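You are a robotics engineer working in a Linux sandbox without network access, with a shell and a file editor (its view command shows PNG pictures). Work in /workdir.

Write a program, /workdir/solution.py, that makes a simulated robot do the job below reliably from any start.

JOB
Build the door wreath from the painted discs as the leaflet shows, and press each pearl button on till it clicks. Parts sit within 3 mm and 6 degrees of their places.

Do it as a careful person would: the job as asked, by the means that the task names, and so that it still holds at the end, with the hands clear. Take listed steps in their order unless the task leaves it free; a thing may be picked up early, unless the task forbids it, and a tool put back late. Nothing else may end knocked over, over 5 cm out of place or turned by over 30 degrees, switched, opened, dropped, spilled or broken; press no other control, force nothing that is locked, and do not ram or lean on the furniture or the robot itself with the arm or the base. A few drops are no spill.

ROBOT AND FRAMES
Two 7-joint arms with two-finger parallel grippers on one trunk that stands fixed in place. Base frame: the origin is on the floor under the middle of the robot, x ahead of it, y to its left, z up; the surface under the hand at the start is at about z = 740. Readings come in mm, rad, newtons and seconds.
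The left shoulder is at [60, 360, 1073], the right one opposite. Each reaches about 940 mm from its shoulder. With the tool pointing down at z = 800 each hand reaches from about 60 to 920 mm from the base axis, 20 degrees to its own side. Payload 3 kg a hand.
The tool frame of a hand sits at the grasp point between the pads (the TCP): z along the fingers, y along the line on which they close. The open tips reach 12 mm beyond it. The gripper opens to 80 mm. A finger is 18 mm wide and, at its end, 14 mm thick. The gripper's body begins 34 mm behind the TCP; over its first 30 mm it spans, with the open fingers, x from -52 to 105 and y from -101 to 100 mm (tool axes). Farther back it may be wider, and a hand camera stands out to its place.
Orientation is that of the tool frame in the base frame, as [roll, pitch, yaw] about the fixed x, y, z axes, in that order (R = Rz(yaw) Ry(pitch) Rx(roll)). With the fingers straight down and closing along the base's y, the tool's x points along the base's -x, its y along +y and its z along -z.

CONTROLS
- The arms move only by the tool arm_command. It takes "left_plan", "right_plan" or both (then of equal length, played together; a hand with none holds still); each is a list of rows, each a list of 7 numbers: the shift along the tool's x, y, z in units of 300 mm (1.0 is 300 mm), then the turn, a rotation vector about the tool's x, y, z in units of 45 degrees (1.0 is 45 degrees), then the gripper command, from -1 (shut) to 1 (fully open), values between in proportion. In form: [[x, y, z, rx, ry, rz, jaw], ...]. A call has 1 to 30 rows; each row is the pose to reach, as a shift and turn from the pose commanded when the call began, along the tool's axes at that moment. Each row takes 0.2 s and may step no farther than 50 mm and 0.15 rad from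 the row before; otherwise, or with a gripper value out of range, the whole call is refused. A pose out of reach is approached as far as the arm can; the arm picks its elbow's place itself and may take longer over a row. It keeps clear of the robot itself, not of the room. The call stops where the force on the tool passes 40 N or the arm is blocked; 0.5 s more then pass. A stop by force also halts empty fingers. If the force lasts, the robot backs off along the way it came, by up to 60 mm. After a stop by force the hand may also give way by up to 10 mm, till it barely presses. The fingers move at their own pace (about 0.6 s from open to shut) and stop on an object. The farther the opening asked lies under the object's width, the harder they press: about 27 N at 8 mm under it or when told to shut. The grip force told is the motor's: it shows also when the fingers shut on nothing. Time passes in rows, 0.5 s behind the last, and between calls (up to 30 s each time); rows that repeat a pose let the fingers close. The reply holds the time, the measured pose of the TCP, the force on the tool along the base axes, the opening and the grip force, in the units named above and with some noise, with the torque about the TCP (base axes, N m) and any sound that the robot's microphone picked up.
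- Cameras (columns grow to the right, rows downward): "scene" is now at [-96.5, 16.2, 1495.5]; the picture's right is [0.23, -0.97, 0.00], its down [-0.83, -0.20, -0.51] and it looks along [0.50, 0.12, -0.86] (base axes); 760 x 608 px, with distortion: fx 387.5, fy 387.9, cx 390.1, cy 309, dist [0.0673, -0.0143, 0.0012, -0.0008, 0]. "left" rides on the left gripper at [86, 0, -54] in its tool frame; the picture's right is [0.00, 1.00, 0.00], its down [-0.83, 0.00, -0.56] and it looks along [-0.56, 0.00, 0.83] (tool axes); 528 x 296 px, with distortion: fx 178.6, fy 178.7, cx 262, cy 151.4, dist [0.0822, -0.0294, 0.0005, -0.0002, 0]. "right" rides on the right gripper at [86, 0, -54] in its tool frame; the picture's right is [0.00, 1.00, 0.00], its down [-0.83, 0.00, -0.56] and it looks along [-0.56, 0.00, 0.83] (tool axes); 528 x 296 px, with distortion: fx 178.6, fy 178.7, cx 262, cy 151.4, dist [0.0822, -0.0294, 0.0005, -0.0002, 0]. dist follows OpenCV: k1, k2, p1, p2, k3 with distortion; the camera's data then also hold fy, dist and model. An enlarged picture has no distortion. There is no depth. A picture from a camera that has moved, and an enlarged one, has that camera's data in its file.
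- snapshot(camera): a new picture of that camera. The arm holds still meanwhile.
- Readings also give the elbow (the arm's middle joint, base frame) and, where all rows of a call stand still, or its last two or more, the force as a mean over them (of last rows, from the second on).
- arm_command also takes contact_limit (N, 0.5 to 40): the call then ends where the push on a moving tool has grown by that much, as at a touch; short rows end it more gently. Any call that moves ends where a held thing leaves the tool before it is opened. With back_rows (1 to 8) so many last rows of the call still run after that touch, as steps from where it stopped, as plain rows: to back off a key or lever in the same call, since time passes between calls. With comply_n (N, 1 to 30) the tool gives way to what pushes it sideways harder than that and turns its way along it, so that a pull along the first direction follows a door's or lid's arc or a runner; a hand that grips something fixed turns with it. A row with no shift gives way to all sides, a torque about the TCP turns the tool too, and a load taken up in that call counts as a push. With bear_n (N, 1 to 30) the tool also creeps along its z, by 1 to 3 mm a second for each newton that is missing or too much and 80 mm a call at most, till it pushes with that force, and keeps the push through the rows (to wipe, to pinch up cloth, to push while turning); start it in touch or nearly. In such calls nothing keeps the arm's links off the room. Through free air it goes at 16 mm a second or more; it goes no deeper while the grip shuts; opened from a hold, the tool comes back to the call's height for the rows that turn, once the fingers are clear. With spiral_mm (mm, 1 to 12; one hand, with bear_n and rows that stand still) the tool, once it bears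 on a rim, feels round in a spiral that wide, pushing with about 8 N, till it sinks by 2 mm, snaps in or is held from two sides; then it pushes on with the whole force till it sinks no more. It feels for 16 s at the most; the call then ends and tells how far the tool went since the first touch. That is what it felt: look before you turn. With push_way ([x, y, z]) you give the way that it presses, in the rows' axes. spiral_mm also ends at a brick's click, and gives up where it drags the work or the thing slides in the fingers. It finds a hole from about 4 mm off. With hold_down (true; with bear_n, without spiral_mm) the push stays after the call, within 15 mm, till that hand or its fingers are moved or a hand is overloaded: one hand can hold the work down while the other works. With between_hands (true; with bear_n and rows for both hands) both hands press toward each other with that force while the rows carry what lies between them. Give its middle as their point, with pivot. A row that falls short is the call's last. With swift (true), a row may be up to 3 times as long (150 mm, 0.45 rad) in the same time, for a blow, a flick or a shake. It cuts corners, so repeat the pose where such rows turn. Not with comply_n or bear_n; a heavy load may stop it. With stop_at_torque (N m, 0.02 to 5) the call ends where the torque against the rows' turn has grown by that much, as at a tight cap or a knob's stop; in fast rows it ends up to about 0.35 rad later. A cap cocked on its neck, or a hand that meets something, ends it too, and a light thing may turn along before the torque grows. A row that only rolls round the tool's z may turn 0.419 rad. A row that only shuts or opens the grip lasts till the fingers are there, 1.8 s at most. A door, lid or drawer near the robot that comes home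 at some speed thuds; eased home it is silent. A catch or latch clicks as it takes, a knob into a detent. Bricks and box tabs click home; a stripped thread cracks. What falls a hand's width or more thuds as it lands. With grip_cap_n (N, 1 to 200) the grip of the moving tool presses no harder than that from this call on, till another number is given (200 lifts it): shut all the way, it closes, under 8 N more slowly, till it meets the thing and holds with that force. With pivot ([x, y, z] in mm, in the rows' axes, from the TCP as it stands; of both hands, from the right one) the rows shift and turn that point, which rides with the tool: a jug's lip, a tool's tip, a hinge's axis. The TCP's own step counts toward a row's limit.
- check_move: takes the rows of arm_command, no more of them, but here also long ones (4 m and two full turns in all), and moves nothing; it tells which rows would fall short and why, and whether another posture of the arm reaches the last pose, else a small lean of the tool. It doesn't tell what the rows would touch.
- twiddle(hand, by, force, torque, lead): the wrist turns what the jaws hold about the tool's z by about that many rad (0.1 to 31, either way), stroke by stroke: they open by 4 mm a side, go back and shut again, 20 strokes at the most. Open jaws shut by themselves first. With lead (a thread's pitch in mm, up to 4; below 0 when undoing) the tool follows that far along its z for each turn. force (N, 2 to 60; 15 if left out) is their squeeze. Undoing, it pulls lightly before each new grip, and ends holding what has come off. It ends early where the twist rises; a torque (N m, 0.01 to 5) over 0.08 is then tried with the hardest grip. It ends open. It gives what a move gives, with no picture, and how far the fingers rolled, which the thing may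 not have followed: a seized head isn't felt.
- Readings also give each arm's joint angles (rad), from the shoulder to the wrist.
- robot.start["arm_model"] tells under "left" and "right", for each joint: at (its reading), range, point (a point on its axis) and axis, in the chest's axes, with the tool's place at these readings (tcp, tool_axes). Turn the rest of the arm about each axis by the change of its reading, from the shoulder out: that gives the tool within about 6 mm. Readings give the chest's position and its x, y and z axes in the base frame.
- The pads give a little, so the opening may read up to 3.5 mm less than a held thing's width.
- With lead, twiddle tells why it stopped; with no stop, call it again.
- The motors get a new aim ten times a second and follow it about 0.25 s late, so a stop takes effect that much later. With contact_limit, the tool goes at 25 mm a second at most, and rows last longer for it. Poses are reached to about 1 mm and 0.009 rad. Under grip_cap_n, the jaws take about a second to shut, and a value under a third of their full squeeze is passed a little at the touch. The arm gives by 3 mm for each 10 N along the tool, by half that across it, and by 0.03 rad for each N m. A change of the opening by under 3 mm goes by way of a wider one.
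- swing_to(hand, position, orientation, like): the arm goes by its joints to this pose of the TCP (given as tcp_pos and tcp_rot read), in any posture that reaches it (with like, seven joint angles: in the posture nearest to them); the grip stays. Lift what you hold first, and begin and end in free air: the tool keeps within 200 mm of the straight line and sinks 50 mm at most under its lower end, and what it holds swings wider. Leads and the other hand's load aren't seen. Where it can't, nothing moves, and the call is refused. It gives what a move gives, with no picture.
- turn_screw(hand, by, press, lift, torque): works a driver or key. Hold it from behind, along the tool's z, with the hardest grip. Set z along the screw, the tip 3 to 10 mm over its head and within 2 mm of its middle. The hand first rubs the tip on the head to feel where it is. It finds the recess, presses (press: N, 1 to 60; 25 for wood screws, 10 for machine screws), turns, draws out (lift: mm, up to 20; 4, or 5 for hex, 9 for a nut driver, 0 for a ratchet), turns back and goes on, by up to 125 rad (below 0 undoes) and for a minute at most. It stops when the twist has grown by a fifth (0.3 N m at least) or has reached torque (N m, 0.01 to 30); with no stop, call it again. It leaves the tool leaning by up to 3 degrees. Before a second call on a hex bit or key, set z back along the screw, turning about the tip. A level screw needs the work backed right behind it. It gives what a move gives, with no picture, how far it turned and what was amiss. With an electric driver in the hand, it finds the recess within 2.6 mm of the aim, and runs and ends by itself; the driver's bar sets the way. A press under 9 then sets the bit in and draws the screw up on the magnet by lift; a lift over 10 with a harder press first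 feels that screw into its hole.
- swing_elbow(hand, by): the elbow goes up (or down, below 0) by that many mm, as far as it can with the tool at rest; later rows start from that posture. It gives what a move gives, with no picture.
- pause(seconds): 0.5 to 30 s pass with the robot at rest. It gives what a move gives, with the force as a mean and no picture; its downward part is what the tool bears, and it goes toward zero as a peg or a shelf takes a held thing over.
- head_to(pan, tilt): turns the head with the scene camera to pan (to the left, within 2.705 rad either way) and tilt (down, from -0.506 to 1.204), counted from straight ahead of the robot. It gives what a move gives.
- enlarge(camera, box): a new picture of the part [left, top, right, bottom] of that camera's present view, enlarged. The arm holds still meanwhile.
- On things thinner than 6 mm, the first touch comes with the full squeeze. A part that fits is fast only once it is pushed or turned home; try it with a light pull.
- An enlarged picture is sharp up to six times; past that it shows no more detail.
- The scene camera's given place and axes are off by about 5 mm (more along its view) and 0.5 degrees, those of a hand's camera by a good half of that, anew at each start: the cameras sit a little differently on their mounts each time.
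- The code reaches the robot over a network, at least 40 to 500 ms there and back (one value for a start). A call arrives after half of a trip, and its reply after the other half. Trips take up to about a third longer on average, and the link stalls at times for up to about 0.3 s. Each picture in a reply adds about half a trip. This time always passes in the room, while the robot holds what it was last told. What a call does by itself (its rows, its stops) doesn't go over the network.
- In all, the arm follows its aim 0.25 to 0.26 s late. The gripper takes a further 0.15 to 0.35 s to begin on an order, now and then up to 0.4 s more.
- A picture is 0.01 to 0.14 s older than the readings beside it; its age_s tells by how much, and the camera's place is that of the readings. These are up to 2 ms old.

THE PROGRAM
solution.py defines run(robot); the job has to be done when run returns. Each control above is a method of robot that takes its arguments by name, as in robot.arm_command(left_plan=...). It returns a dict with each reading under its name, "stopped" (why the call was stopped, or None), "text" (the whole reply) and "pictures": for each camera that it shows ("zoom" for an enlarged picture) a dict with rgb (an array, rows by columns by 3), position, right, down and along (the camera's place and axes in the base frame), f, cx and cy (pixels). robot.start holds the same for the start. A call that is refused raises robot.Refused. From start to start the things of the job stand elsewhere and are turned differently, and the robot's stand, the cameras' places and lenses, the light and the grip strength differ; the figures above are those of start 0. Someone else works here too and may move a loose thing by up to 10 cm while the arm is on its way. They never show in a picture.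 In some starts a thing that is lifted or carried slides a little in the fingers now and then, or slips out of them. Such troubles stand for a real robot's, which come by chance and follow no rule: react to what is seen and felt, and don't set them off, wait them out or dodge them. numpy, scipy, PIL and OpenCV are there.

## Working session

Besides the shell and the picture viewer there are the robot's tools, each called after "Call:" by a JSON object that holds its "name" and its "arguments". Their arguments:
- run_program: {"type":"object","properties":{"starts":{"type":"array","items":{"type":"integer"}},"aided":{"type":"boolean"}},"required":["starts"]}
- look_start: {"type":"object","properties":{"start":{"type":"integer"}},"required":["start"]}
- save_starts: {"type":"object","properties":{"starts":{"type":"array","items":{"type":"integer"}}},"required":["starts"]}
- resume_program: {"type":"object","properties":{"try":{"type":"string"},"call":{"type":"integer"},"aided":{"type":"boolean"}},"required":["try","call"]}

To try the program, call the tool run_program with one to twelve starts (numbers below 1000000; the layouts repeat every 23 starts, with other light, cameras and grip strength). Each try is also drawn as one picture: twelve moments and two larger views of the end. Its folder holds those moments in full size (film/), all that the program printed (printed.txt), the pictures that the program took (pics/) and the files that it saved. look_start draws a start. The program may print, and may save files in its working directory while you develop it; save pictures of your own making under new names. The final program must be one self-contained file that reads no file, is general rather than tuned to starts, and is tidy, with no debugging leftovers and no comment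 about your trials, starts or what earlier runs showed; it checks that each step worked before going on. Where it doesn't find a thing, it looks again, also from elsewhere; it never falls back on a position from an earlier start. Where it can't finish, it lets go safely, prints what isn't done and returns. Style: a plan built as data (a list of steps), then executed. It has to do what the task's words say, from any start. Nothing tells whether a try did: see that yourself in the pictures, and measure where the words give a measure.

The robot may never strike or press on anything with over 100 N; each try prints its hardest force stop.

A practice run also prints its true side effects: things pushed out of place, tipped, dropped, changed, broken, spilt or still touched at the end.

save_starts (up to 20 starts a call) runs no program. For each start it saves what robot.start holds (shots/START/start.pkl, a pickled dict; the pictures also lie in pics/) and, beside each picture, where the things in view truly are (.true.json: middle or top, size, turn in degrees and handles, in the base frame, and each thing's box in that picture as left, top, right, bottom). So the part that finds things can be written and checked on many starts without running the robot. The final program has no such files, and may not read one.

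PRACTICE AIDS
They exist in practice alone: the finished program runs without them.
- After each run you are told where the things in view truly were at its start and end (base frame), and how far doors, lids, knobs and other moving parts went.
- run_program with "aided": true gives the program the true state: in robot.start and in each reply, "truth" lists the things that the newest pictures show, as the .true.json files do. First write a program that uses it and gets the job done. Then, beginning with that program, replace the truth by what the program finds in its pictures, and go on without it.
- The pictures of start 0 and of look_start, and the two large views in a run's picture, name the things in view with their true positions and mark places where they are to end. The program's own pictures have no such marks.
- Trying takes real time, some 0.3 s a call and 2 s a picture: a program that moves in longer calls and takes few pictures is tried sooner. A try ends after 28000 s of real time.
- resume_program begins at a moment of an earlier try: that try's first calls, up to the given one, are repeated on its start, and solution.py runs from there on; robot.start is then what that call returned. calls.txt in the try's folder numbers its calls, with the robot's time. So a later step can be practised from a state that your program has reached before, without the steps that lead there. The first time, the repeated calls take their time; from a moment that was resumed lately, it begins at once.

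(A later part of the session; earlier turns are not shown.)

View /workdir/v/a.png

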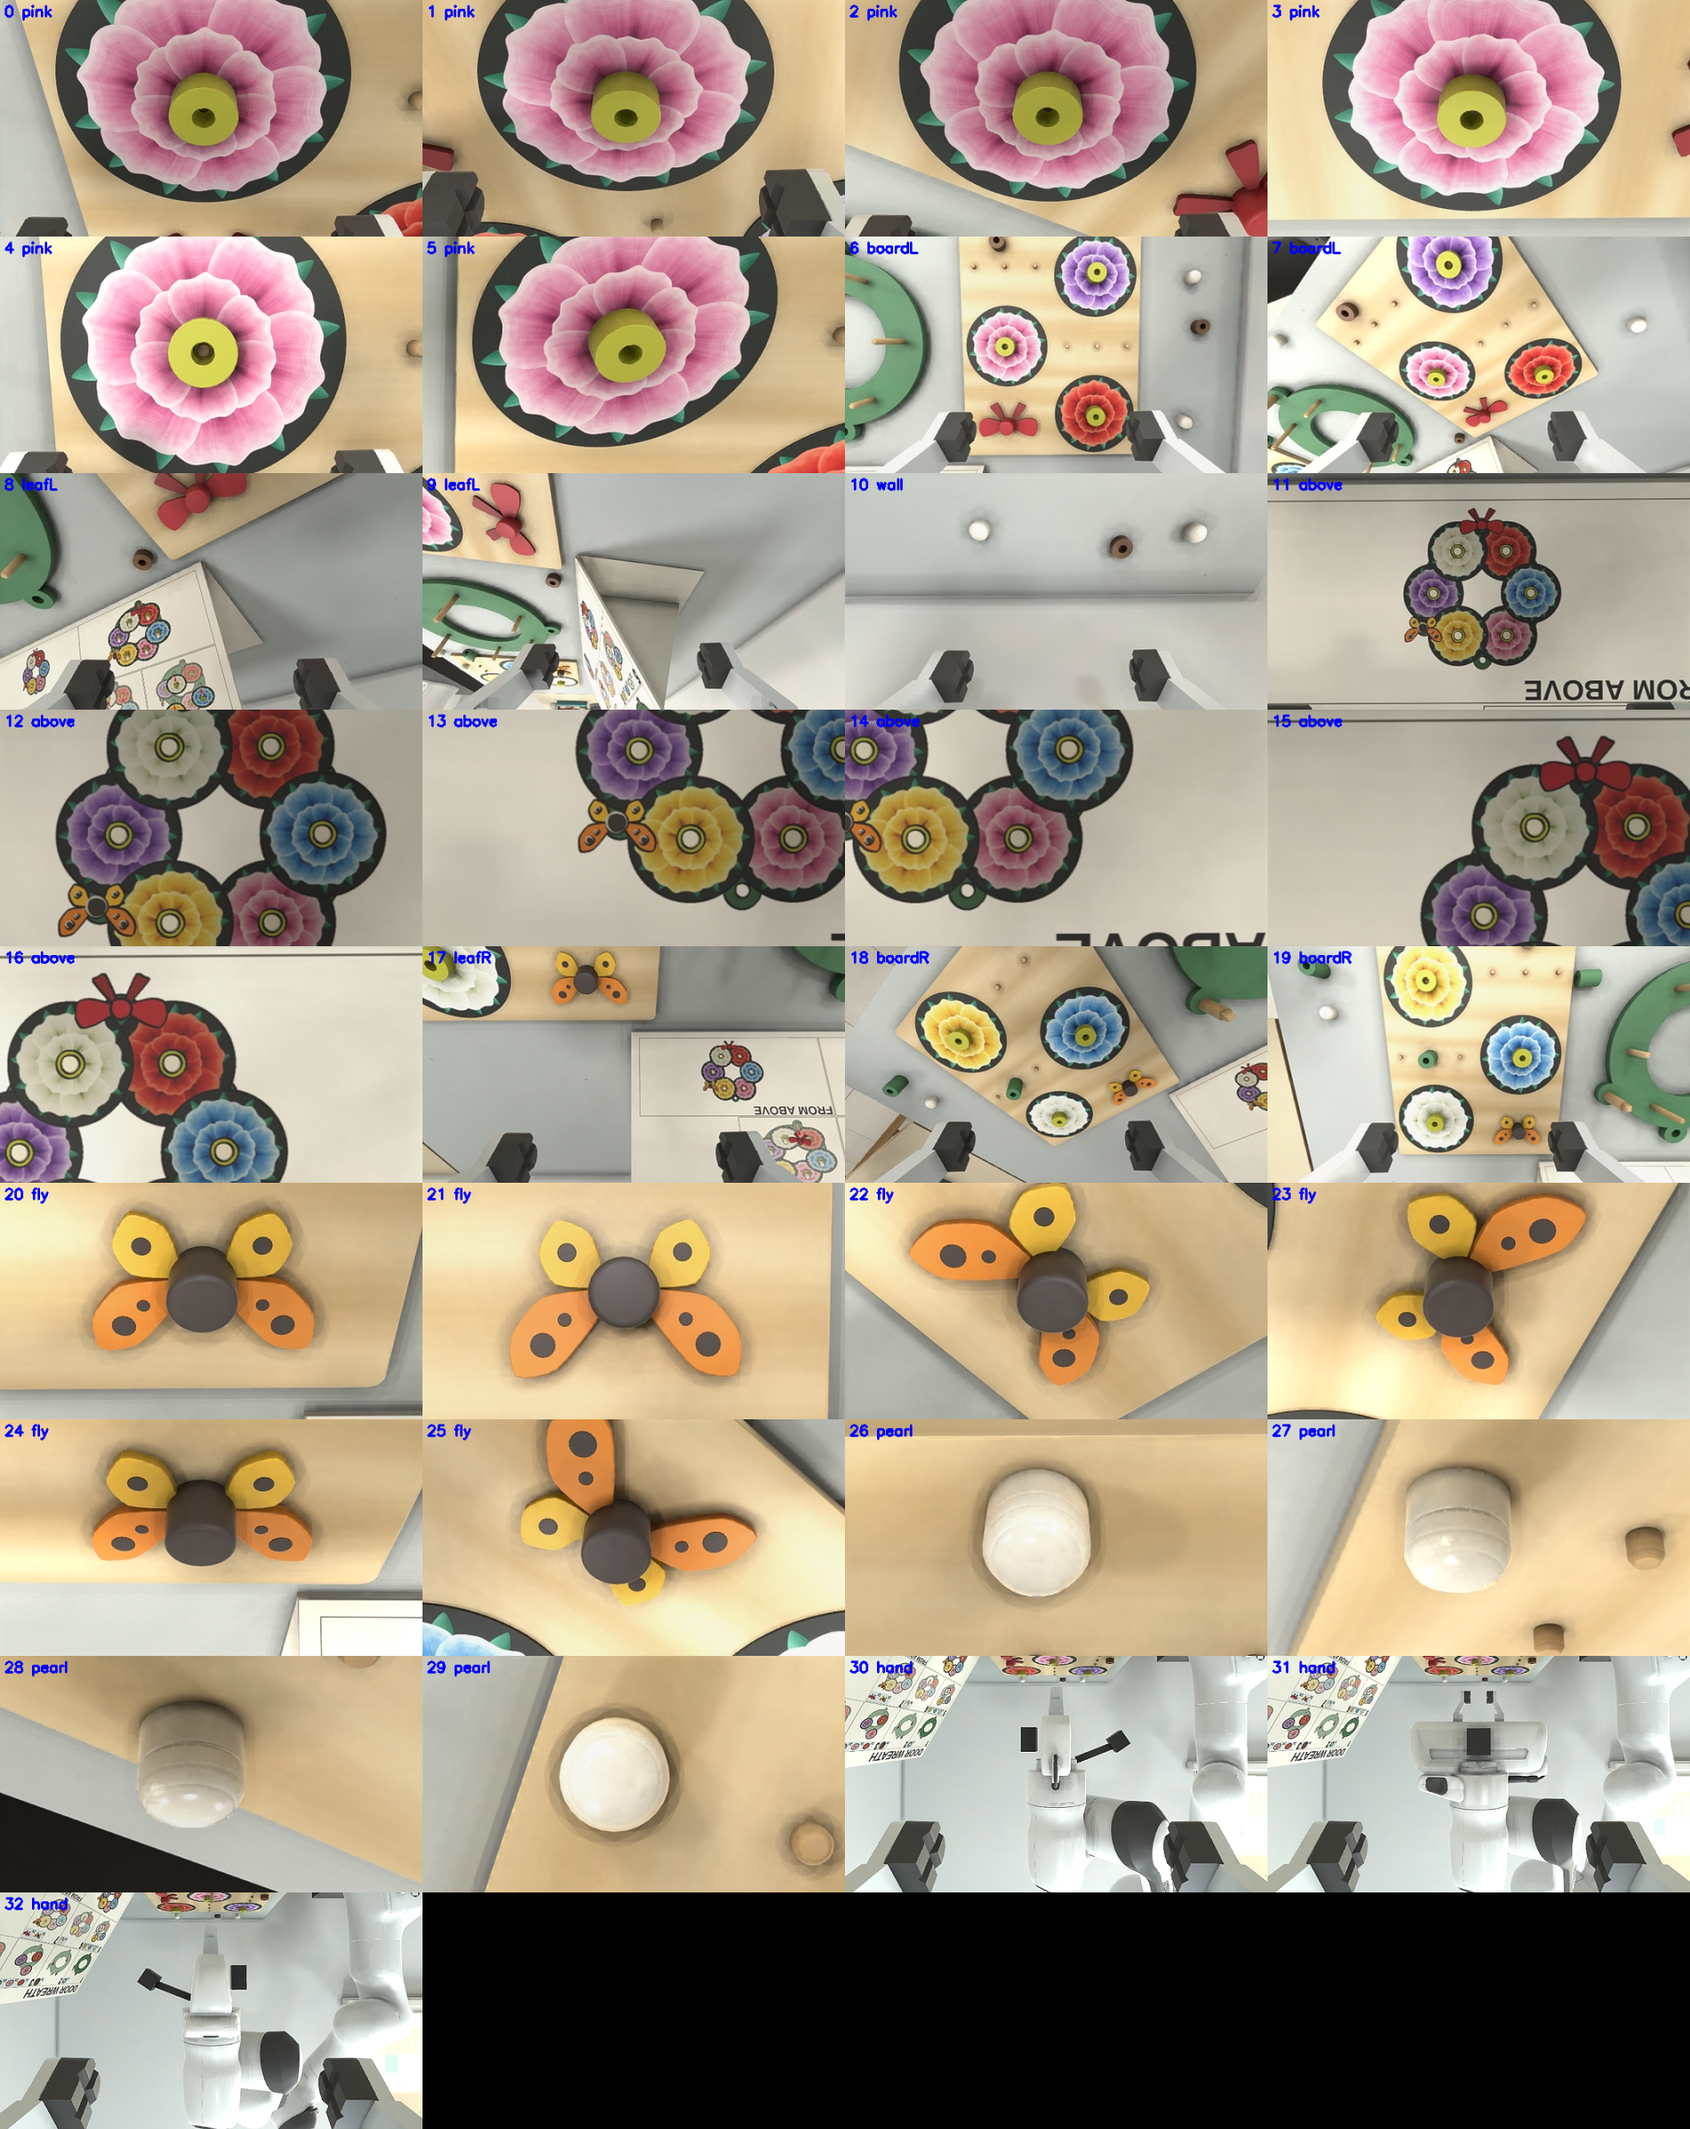

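```bash
cd /workdir && ls -la && cat lib0.py && cat fit0.py && cat util.py mont.py showv.py
```

```text
total 49584
drwxr-xr-x  7 agent agent     4096 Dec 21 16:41 .
drwxr-xr-x 22 root  root      4096 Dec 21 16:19 ..
-rw-r--r--  1 agent agent      184 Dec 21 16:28 cal0.npy
-rw-r--r--  1 agent agent     1580 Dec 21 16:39 exp.py
-rw-r--r--  1 agent agent     4662 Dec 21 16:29 fit0.py
-rw-r--r--  1 agent agent     2419 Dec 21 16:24 lib0.py
-rw-r--r--  1 agent agent      610 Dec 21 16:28 m1.py
-rw-r--r--  1 agent agent     2076 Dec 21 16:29 m2.py
-rw-r--r--  1 agent agent      696 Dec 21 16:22 mont.py
drwxr-xr-x  2 agent agent     4096 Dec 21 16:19 pics
drwxr-xr-x  8 agent agent     4096 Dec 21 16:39 runs
drwxr-xr-x 14 agent agent     4096 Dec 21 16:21 shots
-rw-r--r--  1 agent agent      249 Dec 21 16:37 showv.py
-rw-r--r--  1 agent agent     3999 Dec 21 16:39 solution.py
drwxr-xr-x  3 agent agent     4096 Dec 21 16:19 start0
-rw-r--r--  1 agent agent      873 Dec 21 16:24 util.py
drwxr-xr-x  2 agent agent     4096 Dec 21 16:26 v
-rw-r--r--  1 agent agent 24408453 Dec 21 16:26 views0.pkl
-rw-r--r--  1 agent agent 10795983 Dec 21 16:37 views1.pkl
-rw-r--r--  1 agent agent 15489306 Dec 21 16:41 views2.pkl
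import numpy as np, cv2, time, pickle
from scipy.spatial.transform import Rotation as Rot
np.set_printoptions(precision=2,suppress=True,linewidth=200)
DOWN=np.diag([-1.,1.,-1.])
def Rz(a): return Rot.from_euler('z',a,degrees=True).as_matrix()
def Ry(a): return Rot.from_euler('y',a,degrees=True).as_matrix()
def Rx(a): return Rot.from_euler('x',a,degrees=True).as_matrix()
def ori(yaw=0,pitch=0): return Rz(yaw)@DOWN@Ry(pitch)
class Arm:
    def __init__(s,robot,side):
        s.robot=robot; s.side=side; s.take(robot.start); s.jaw=s.width/40-1
    def take(s,r):
        s.r=r; s.p=np.array(r[s.side+'_tcp_pos'],float); s.R=Rot.from_euler('xyz',r[s.side+'_tcp_rot']).as_matrix()
        s.width=r[s.side+'_gripper_width']; s.F=np.array(r[s.side+'_wrist_force']); s.T=np.array(r[s.side+'_torque']); s.q=np.array(r[s.side+'_joint angles'])
    def go(s,p=None,R=None,width=None,step=40,hold=0,quiet=False,**kw):
        p=s.p if p is None else np.array(p,float); R=s.R if R is None else R
        if width is not None: s.jaw=width/40-1
        d=s.R.T@(p-s.p); w=Rot.from_matrix(s.R.T@R).as_rotvec()
        n=int(max(1,np.ceil(np.linalg.norm(d)/step),np.ceil(np.linalg.norm(w)/0.14)))
        rows=[list(d*k/n/300)+list(w*k/n/(np.pi/4))+[float(np.clip(s.jaw,-1,1))] for k in range(1,n+1)]
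        rows+= [rows[-1]]*hold
        t=time.time()
        r=s.robot.arm_command(**{s.side+'_plan':rows},**kw); s.take(r)
        if not quiet: print('go',s.side,p,'got',s.p,'rot err',np.degrees(Rot.from_matrix(R.T@s.R).as_rotvec()),'F',s.F,'w',s.width,'stop',r['stopped'],'clock',r['clock'],'real %.1f'%(time.time()-t),list(r.get('pictures',{})))
        return r
CAM=np.array([86.,0,-54]); CAMR=np.array([[0,1,0],[-.8271,0,-.562],[-.562,0,.8271]]).T
def look(robot,A,target,yaw=0,pitch=0,dist=130,span=70,off=(0,0),lift=None):
    R=ori(yaw,pitch); target=np.array(target,float)
    c=np.array([off[0],off[1],dist])
    p=target-R@(CAM+CAMR@c)
    if lift: 
        A.go([A.p[0],A.p[1],lift],quiet=True); A.go([p[0],p[1],lift],R,quiet=True)
    A.go(p,R,hold=1)
    return zoom(robot,A,target,span)
def zoom(robot,A,target,span):
    c=CAMR.T@(A.R.T@(np.array(target)-A.p)-CAM)
    u=262+178.6*c[0]/c[2]; v=151.4+178.7*c[1]/c[2]; h=max(25,178.6*span/2/c[2]); w=h*528/296
    box=[int(max(0,u-w)),int(max(0,v-h)),int(min(527,u+w)),int(min(295,v+h))]
    r=robot.enlarge(camera=A.side,box=box)
    return r['pictures']['zoom']
import numpy as np, cv2, pickle
from scipy.spatial.transform import Rotation as Rot
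np.set_printoptions(precision=2,suppress=True,linewidth=200)
def rv(w): return Rot.from_rotvec(w).as_matrix()
class View:
    def __init__(s,pic):
        s.rgb=pic['rgb']; s.img=cv2.GaussianBlur(pic['rgb'].astype(np.float32),(0,0),0.8)
        s.f=pic['f']; s.c=np.array([pic['cx'],pic['cy']]); s.pos0=np.array(pic['position'],float)
        u,_,vt=np.linalg.svd(np.column_stack([pic['right'],pic['down'],pic['along']])); s.ax0=u@vt
        s.setcal(np.zeros(7))
    def setcal(s,d):
        s.pos=s.pos0+s.ax0@d[:3]; s.ax=s.ax0@rv(d[3:6]/200); s.k=1+(d[6]/200 if len(d)>6 else 0)
    def project(s,P):
        c=(P-s.pos)@s.ax; return c[...,:2]/c[...,2:]*s.f*s.k+s.c
    def onz(s,uv,z):
        uv=np.array(uv,float).reshape(-1,2); d=np.c_[(uv-s.c)/s.f/s.k,np.ones(len(uv))]@s.ax.T
        return s.pos+d*((z-s.pos[2])/d[:,2])[:,None]
def circle(c,r,n=72,a0=0,a1=360):
    a=np.radians(np.linspace(a0,a1,n,endpoint=False)); return np.c_[c[0]+r*np.cos(a),c[1]+r*np.sin(a),np.full(n,c[2])],np.c_[-np.sin(a),np.cos(a),0*a]
def edges(v,P,T,reach):
    uv=v.project(P); t=v.project(P+0.1*T)-uv; t/=np.linalg.norm(t,axis=1)[:,None]+1e-9; n=np.c_[t[:,1],-t[:,0]]
    s=np.arange(-reach-1,reach+1.01,0.5)
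    q=(uv[:,None]+n[:,None]*s[None,:,None]).astype(np.float32)
    pr=cv2.remap(v.img,q[...,0],q[...,1],cv2.INTER_LINEAR,borderMode=cv2.BORDER_REPLICATE)
    g=np.linalg.norm(pr[:,2:]-pr[:,:-2],axis=2); s=s[1:-1]
    k=np.argmax((g*np.exp(-0.5*(s/reach)**2))[:,1:-1],1)+1; i=np.arange(len(k))
    a,b,c=g[i,k-1],g[i,k],g[i,k+1]; d=s[k]+0.5*np.clip(0.5*(a-c)/np.minimum(a-2*b+c,-1e-6),-1,1)
    h,w=v.img.shape[:2]; ok=(uv[:,0]>3)&(uv[:,0]<w-4)&(uv[:,1]>3)&(uv[:,1]<h-4)&(b>=a)&(b>=c)
    return uv+n*d[:,None],n,ok*np.minimum(b/10,1)
def solve(model,x,views,reaches=(14,10,7,5,3,3,3),prior=None,verbose=True):
    """model(x,i)->P,T with views' calibration set"""
    x=np.array(x,float); x0=x.copy()
    for reach in reaches:
        obs=[edges(v,*model(x,i),reach) for i,v in enumerate(views)]
        def res(x): return np.concatenate([((v.project(P)-o[0])*o[1]).sum(1) for i,(v,o) in enumerate(zip(views,obs)) for P in [model(x,i)[0]]])
        w0=np.concatenate([o[2] for o in obs])
        for it in range(4):
            r=res(x); J=np.column_stack([(res(x+1e-3*e)-r)/1e-3 for e in np.eye(len(x))])
            w=w0/(1+(r/(reach/4))**2)**2
            pw=np.full(len(x),1e-3) if prior is None else prior
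            H=J.T@(J*w[:,None])+np.diag(pw); x=x-np.linalg.solve(H,J.T@(w*r)+pw*(x-x0))
    r=res(x)
    if verbose: print('rms',np.sqrt((w*r*r).sum()/w.sum()),'n',w.sum(),len(w),'sd',np.sqrt(np.diag(np.linalg.inv(H)))*0.5)
    return x
def draw(v,P,sc=1):
    im=cv2.resize(v.rgb[:,:,::-1],None,fx=sc,fy=sc,interpolation=cv2.INTER_CUBIC)
    for u in (v.project(P)+.5)*sc-.5:
        if abs(u).max()<1e4: cv2.circle(im,(int(u[0]*16),int(u[1]*16)),12,(255,0,0),-1,cv2.LINE_AA,4)
    return im
def rev(c,prof,eye,creases=(),n=48,sil=True):
    """convex solid of revolution, vertical axis; fixed number of points, hidden ones are sent away"""
    e=eye-c; prof=np.array(prof,float); a=np.linspace(0,2*np.pi,n,endpoint=False)+0.01; u=np.c_[np.cos(a),np.sin(a)]
    rad=u@e[:2]; P=[];T=[];vis=[]
    d=np.diff(prof,axis=0); nr,nh=d[:,1],-d[:,0]
    front=nr[:,None]*(rad[None]-prof[:-1,0,None])+nh[:,None]*(e[2]-prof[:-1,1,None])>0
    for i in range(1,len(prof)-1):
        P.append(np.c_[u*prof[i,0],np.full(n,prof[i,1])]); T.append(np.c_[-u[:,1],u[:,0],0*a])
        vis.append((front[i-1]!=front[i])|(front[i]&(i in creases)))
    rho=np.hypot(*e[:2]); az=np.arctan2(e[1],e[0])
    for i in range(len(d)):
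        if i!=1: continue
        k=(prof[i,0]-nh[i]/nr[i]*(e[2]-prof[i,1]))/rho
        for sg in(1,-1):
            b=az+sg*np.arccos(np.clip(k,-1,1)); t=np.linspace(.08,.92,14)[:,None]; q=prof[i]+t*d[i]
            P.append(np.c_[q[:,0]*np.cos(b),q[:,0]*np.sin(b),q[:,1]]); T.append(np.tile([d[i,0]*np.cos(b),d[i,0]*np.sin(b),d[i,1]],(14,1))/np.linalg.norm(d[i])); vis.append(np.full(14,abs(k)<1))
    return np.vstack(P)+c,np.vstack(T),np.concatenate(vis)
def wrap(f,x0,views):
    vis=[f(x0,i)[2] for i in range(len(views))]
    return lambda x,i:tuple(a[vis[i]] for a in f(x,i)[:2])
def cat(*parts):
    parts=[p if len(p)==3 else (p[0],p[1],np.ones(len(p[0]),bool)) for p in parts]
    return np.vstack([p[0] for p in parts]),np.vstack([p[1] for p in parts]),np.concatenate([p[2] for p in parts])
def seg(a,b,n=10):
    a,b=np.array(a,float),np.array(b,float); t=np.linspace(.12,.88,n)[:,None]; return a+t*(b-a),np.tile((b-a)/np.linalg.norm(b-a),(n,1))
import numpy as np, cv2, json, pickle
np.set_printoptions(precision=2,suppress=True,linewidth=200)
def load(path):
    d=json.load(open(path[:-4]+'.json')); d['rgb']=cv2.imread(path)[:,:,::-1].copy()
    for k in ('position','right','down','along'): d[k]=np.array(d[k],float)
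    return d
def rays(p,uv):
    uv=np.array(uv,float).reshape(-1,1,2)
    K=np.array([[p['f'],0,p['cx']],[0,p.get('fy',p['f']),p['cy']],[0,0,1]])
    n=cv2.undistortPoints(uv,K,np.array(p.get('dist',[0]*5),float)).reshape(-1,2)
    return n[:,:1]*p['right']+n[:,1:]*p['down']+p['along']
def onz(p,uv,z):
    d=rays(p,uv); return p['position']+d*((z-p['position'][2])/d[:,2])[:,None]
def tri(ps,uvs):
    A=np.zeros((3,3));b=np.zeros(3)
    for p,uv in zip(ps,uvs):
        d=rays(p,uv)[0]; d/=np.linalg.norm(d); M=np.eye(3)-np.outer(d,d); A+=M; b+=M@p['position']
    return np.linalg.solve(A,b)
import sys, cv2, numpy as np
def mont(ims, cols, out, scale=1.0):
    ims=[cv2.imread(i) if isinstance(i,str) else i for i in ims]
    ims=[cv2.resize(i,None,fx=scale,fy=scale,interpolation=cv2.INTER_CUBIC if scale>1 else cv2.INTER_AREA) if scale!=1 else i for i in ims]
    h=max(i.shape[0] for i in ims); w=max(i.shape[1] for i in ims)
    rows=(len(ims)+cols-1)//cols
    M=np.zeros((rows*h,cols*w,3),np.uint8)
    for k,i in enumerate(ims):
        if i.ndim==2: i=cv2.cvtColor(i,cv2.COLOR_GRAY2BGR)
        M[k//cols*h:k//cols*h+i.shape[0],k%cols*w:k%cols*w+i.shape[1]]=i
    cv2.imwrite(out,M)
if __name__=='__main__':
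    mont(sys.argv[4:],int(sys.argv[2]),sys.argv[1],float(sys.argv[3]))
import pickle,cv2,sys
from mont import mont
V=pickle.load(open(sys.argv[1],'rb'))
ims=[]
for k,(n,z,p,R) in enumerate(V):
    im=z['rgb'][:,:,::-1].copy(); cv2.putText(im,f'{k} {n}',(5,20),0,.6,(255,0,0),2); ims.append(im)
mont(ims,4,'v/a.png',0.9)
```

```bash
cd /workdir && cat exp.py && cat m1.py && cat m2.py && ls shots/0 shots/0/pics && cat shots/0/pics/*scene*.true.json | head -c 3000
```

```text
def run(robot):
    L=Arm(robot,'left'); R=Arm(robot,'right')
    R.go([350,-450,1050],quiet=True)
    L.go([480,300,950],ori(),quiet=True)
    out=[]
    def rec(name,A,*a,**k):
        z=look(robot,A,*a,**k); out.append((name,z,A.p,A.R))
    for yaw,pitch,dist,off in [(0,0,130,(0,0)),(80,0,140,(0,20)),(-60,0,130,(0,0)),(-90,0,220,(0,0)),(0,25,130,(0,0)),(0,0,220,(80,0))]:
        rec('pink',L,[456,440,763],yaw,pitch,dist,90,off)
    rec('boardL',L,[470,510,749],0,30,300,360,lift=950)
    rec('boardL',L,[470,510,749],-40,0,300,360)
    rec('leafL',L,[660,400,780],-30,-10,260,260)
    rec('leafL',L,[720,400,800],-80,-15,230,300)
    rec('wall',L,[500,790,740],90,0,260,300,lift=950)
    rec('above',L,[665,85,785],0,-25,170,100,lift=950)
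    for dy,dz in [(0,0),(-20,15),(20,15),(-20,-15),(20,-15)]:
        out.append(('above',zoom(robot,L,[665+dz*.45,85+dy,785+dz],20),L.p,L.R))
    rec('leafR',L,[660,-20,780],0,-10,260,260)
    rec('boardR',L,[470,-125,749],-40,0,300,360,lift=950)
    rec('boardR',L,[470,-125,749],0,20,300,360)
    for yaw,pitch in [(0,0),(0,30),(50,0),(-70,0),(0,-20),(-140,0)]:
        rec('fly',L,[577,-60,760],yaw,pitch,150,70)
    for yaw,pitch in [(0,0),(-70,-25),(-140,-25),(-70,25)]:
        rec('pearl',L,[304,-58,757],yaw,pitch,140,30,lift=850)
    L.go([420,100,1000],ori(-40),quiet=True)
    R.go([450,-250,1000],ori(90,-55),quiet=True)
    for yaw in (0,-90,-180):
        L.go([450,100,900],ori(yaw),width=24,quiet=True)
        out.append(('hand',zoom(robot,R,[450,100,1020],360),L.p,L.R))
    pickle.dump(out,open('views.pkl','wb'))
from fit0 import *
from mont import mont
D=pickle.load(open('views0.pkl','rb'))
V=[View(z) for n,z,p,R in D]
vs=V[:10]
def model(x,i):
    vs[i].setcal(x[:7]); c=x[7:10]
    parts=[circle(c,x[10]),circle(c,x[11],36),circle(c-[0,0,x[12]],x[13],200)]
    return np.vstack([p[0] for p in parts]),np.vstack([p[1] for p in parts])
pr=np.full(14,1e-3); pr[6]=1e6
x=solve(model,[0,0,0,0,0,0,0,456,440,763,13,4.5,12,60],vs,reaches=(25,20,14,10,7,5,3,3,2,2),prior=pr); print(x)
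x2=solve(model,x,vs,reaches=(3,2,2)); print(x2)
np.save('cal0.npy',x[:7])
mont([draw(v,model(x,i)[0]) for i,v in enumerate(vs)],3,'v/a.png')
from fit0 import *
from mont import mont
D=pickle.load(open('views0.pkl','rb'))
V=[View(z) for n,z,p,R in D]
cal=np.load('cal0.npy')
for v in V[:38]: v.setcal(cal)
out=[]
def go(name,vs,f,x0,reaches=(10,7,5,3,3,2),sc=1):
    x=np.array(x0,float)
    x=solve(wrap(f,x,vs),x,vs,reaches,verbose=False); m=wrap(f,x,vs); x=solve(m,x,vs,(2,2)); print(name,x)
    out.extend(draw(v,m(x,i)[0],sc) for i,v in enumerate(vs)); return x
vs=V[18:22]+V[22:30]
def f(x,i):
    c=x[:3]; return cat(circle(c,x[3],200),circle(c,x[4],120),circle([x[5],x[6],c[2]],x[7],24),circle([x[5],x[6],c[2]],x[8],24,-80,80))
go('ring',vs,f,[448,190,752,125,68,448+137,190,6,16],reaches=(14,10,7,5,3,2,2))
out=out[:6]
for name,vs,x0 in [('peg0',V[22:26],[533,242,753.6,786,4,2,2.7]),('peg1',V[26:30],[533,144.5,753.6,802,4,2,2.7])]:
    def f(x,i): return rev(np.array([x[0],x[1],0]),[(0,x[2]),(x[4],x[2]),(x[4],x[3]-x[5]),(x[6],x[3]),(0,x[3])],vs[i].pos,creases=(2,3))
    go(name,vs,f,x0,reaches=(14,10,7,5,3,2,2))
vs=V[15:18]
def f(x,i): return cat(rev(np.array([x[0],x[1],0]),[(0,x[2]),(x[4],x[2]),(x[4],x[3]),(0,x[3])],vs[i].pos,creases=(2,)),circle([x[0],x[1],x[3]],x[5],36))
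go('short',vs,f,[309,431,749,761,11,4.5])

for name,vs,x0 in [('postF',V[30:34],[519,71,753.6,793,7,803.6,4,3,2]),('postB',V[34:38],[307,193,753.6,793,7,803.6,4,3,2])]:
    def f(x,i):
        c=np.array([x[0],x[1],0]); q=[(1,1),(-1,1),(-1,-1),(1,-1)]; e=vs[i].pos-c
        ps=[rev(c,[(0,x[2]),(x[4],x[2]),(x[4],x[3]),(0,x[3])],vs[i].pos,creases=(2,))]
        for k in range(4):
            a,b=np.array(q[k]),np.array(q[(k+1)%4])
            ps.append(seg([*(c[:2]+a*x[7]),x[5]],[*(c[:2]+b*x[7]),x[5]]))
            s_=seg([*(c[:2]+a*x[6]),x[3]],[*(c[:2]+a*x[6]),x[5]-2]); ps.append((*s_,np.full(10,(a[0]*e[0]>4) or (a[1]*e[1]>4))))
        return cat(*ps)
    go(name,vs,f,x0,reaches=(14,10,7,5,3,2,2))
vs=V[10:15]
def f(x,i): return rev(np.array([x[0],x[1],0]),[(0,754),(x[2],754),(x[2],x[3]-x[4]),(x[2]-.3*x[4],x[3]-.3*x[4]),(x[2]-x[4],x[3]),(0,x[3])],vs[i].pos)
go('bow',vs,f,[574,440,10,767,2])
mont(out,3,'v/a.png')

shots/0:
pics
start.pkl

shots/0/pics:
000_left.json
000_left.png
000_left.true.json
000_right.json
000_right.png
000_right.true.json
000_scene.json
000_scene.png
000_scene.true.json
{"time_s": 0.0, "things": [{"name": "wreath ring", "centre": [448.0, 190.0, 772.0], "size": [259.0, 304.0, 64.0], "yaw": -90.0, "tilt": 0, "foot_top_z": [740.0, 803.0], "box": [317, 213, 428, 315]}, {"name": "short spacer", "centre": [606.0, 346.0, 746.0], "size": [22.0, 22.0, 12.0], "yaw": -2.0, "tilt": 0, "foot_top_z": [740.0, 752.0], "box": [325, 200, 334, 209]}, {"name": "violet flower disc", "centre": [353.0, 570.0, 756.0], "size": [120.0, 120.0, 14.0], "yaw": -90.0, "tilt": 0, "foot_top_z": [749.0, 763.0], "box": [184, 241, 232, 282]}, {"name": "tall spacer", "centre": [336.0, -337.0, 754.0], "size": [22.0, 22.0, 28.0], "yaw": 70.0, "tilt": 0, "foot_top_z": [740.0, 768.0], "box":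 [593, 339, 610, 354]}, {"name": "yellow flower disc", "centre": [353.0, -190.0, 756.0], "size": [120.0, 120.0, 14.0], "yaw": -40.0, "tilt": 0, "foot_top_z": [749.0, 763.0], "box": [500, 303, 557, 352]}, {"name": "short spacer", "centre": [309.0, 431.0, 755.0], "size": [22.0, 22.0, 12.0], "yaw": -113.0, "tilt": 0, "foot_top_z": [749.0, 761.0], "box": [247, 281, 258, 291]}, {"name": "pink flower disc", "centre": [456.0, 440.0, 756.0], "size": [120.0, 120.0, 14.0], "yaw": 10.0, "tilt": 0, "foot_top_z": [749.0, 763.0], "box": [249, 221, 299, 258]}, {"name": "tall spacer", "centre": [456.0, -193.0, 763.0], "size": [22.0, 22.0, 28.0], "yaw": -90.0, "tilt": 0, "foot_top_z": [749.0, 777.0], "box": [527, 277, 541, 292]}, {"name": "blue flower disc", "centre": [456.0, -60.0, 756.0], "size": [120.0, 120.0, 14.0], "yaw": 60.0, "tilt": 0, "foot_top_z": [749.0, 763.0], "box": [449, 256, 500, 299]}, {"name": "red flower disc", "centre": [559.0, 570.0, 756.0], "size": [120.0, 120.0, 14.0], "yaw": 110.0, "tilt": 0, "foot_top_z": [749.0, 763.0], "box": [217, 184, 265, 218]}, {"name": "tall spacer", "centre": [349.0, 25.0, 750.0], "size": [22.0, 22.0, 28.0], "yaw": 2.0, "tilt": 90, "foot_top_z": [736.0, 765.0], "box": [423, 302, 438, 314]}, {"name": "white flower disc", "centre": [559.0, -190.0, 756.0], "size": [120.0, 120.0, 14.0], "yaw": 160.0, "tilt": 0, "foot_top_z": [749.0, 763.0], "box": [508, 234, 559, 273]}, {"name": "wooden bow", "centre": [566.0, 440.0, 758.0], "size": [88.0, 52.0, 18.0], "yaw": -90.0, "tilt": 0, "foot_top_z": [749.0, 767.0], "box": [275, 197, 308, 216]}, {"name": "wooden butterfly", "centre": [577.0, -60.0, 758.0], "size": [73.0, 50.0, 18.0], "yaw": -90.0, "tilt": 0, "foot_top_z": [749.0, 767.0], "box": [466, 228, 496, 248]}, {"name": "pearl button", "centre":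 [573.0, 709.0, 748.0], "size": [18.0, 18.0, 16.0], "yaw": -127.0, "tilt": 0, "foot_top_z": [740.0, 756.0], "box": [191, 184, 199, 193]}, {"name": "pearl button", "centre": [304.0, -58.0, 757.0], "size": [18.0, 18.0, 16.0], "yaw": 147.0, "tilt": 0, "foot_top_z": [749.0, 765.0], "box": [461, 326, 469, 337]}]}
```

View /workdir/start0/pics/000_scene.png

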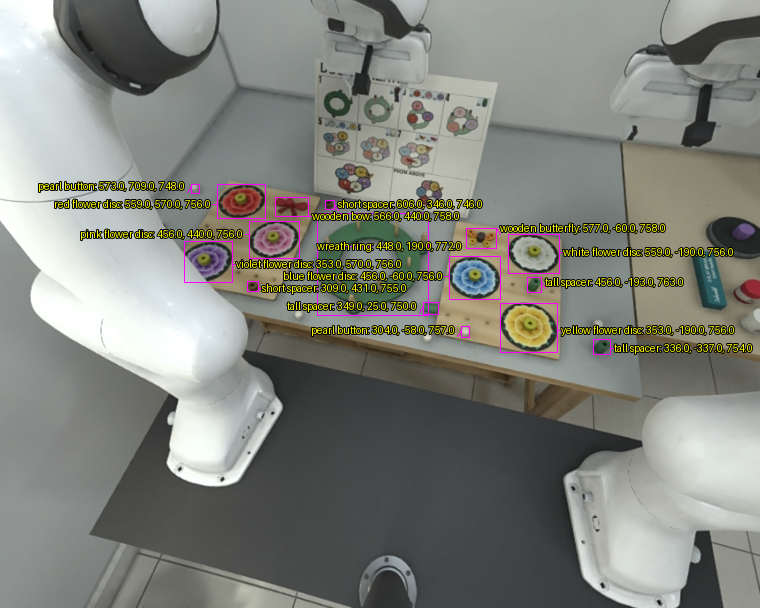

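```bash
cd /workdir && python3 showv.py views2.pkl && ls runs runs/007_start0 v pics
```

```text
pics:

runs:
002_start0
003_start0
004_start0
005_start0
006_start0
007_start0

runs/007_start0:
calls.txt
film
film.png
pics
printed.txt
solution.py
views.pkl

v:
a.png
b.png
c.png
```

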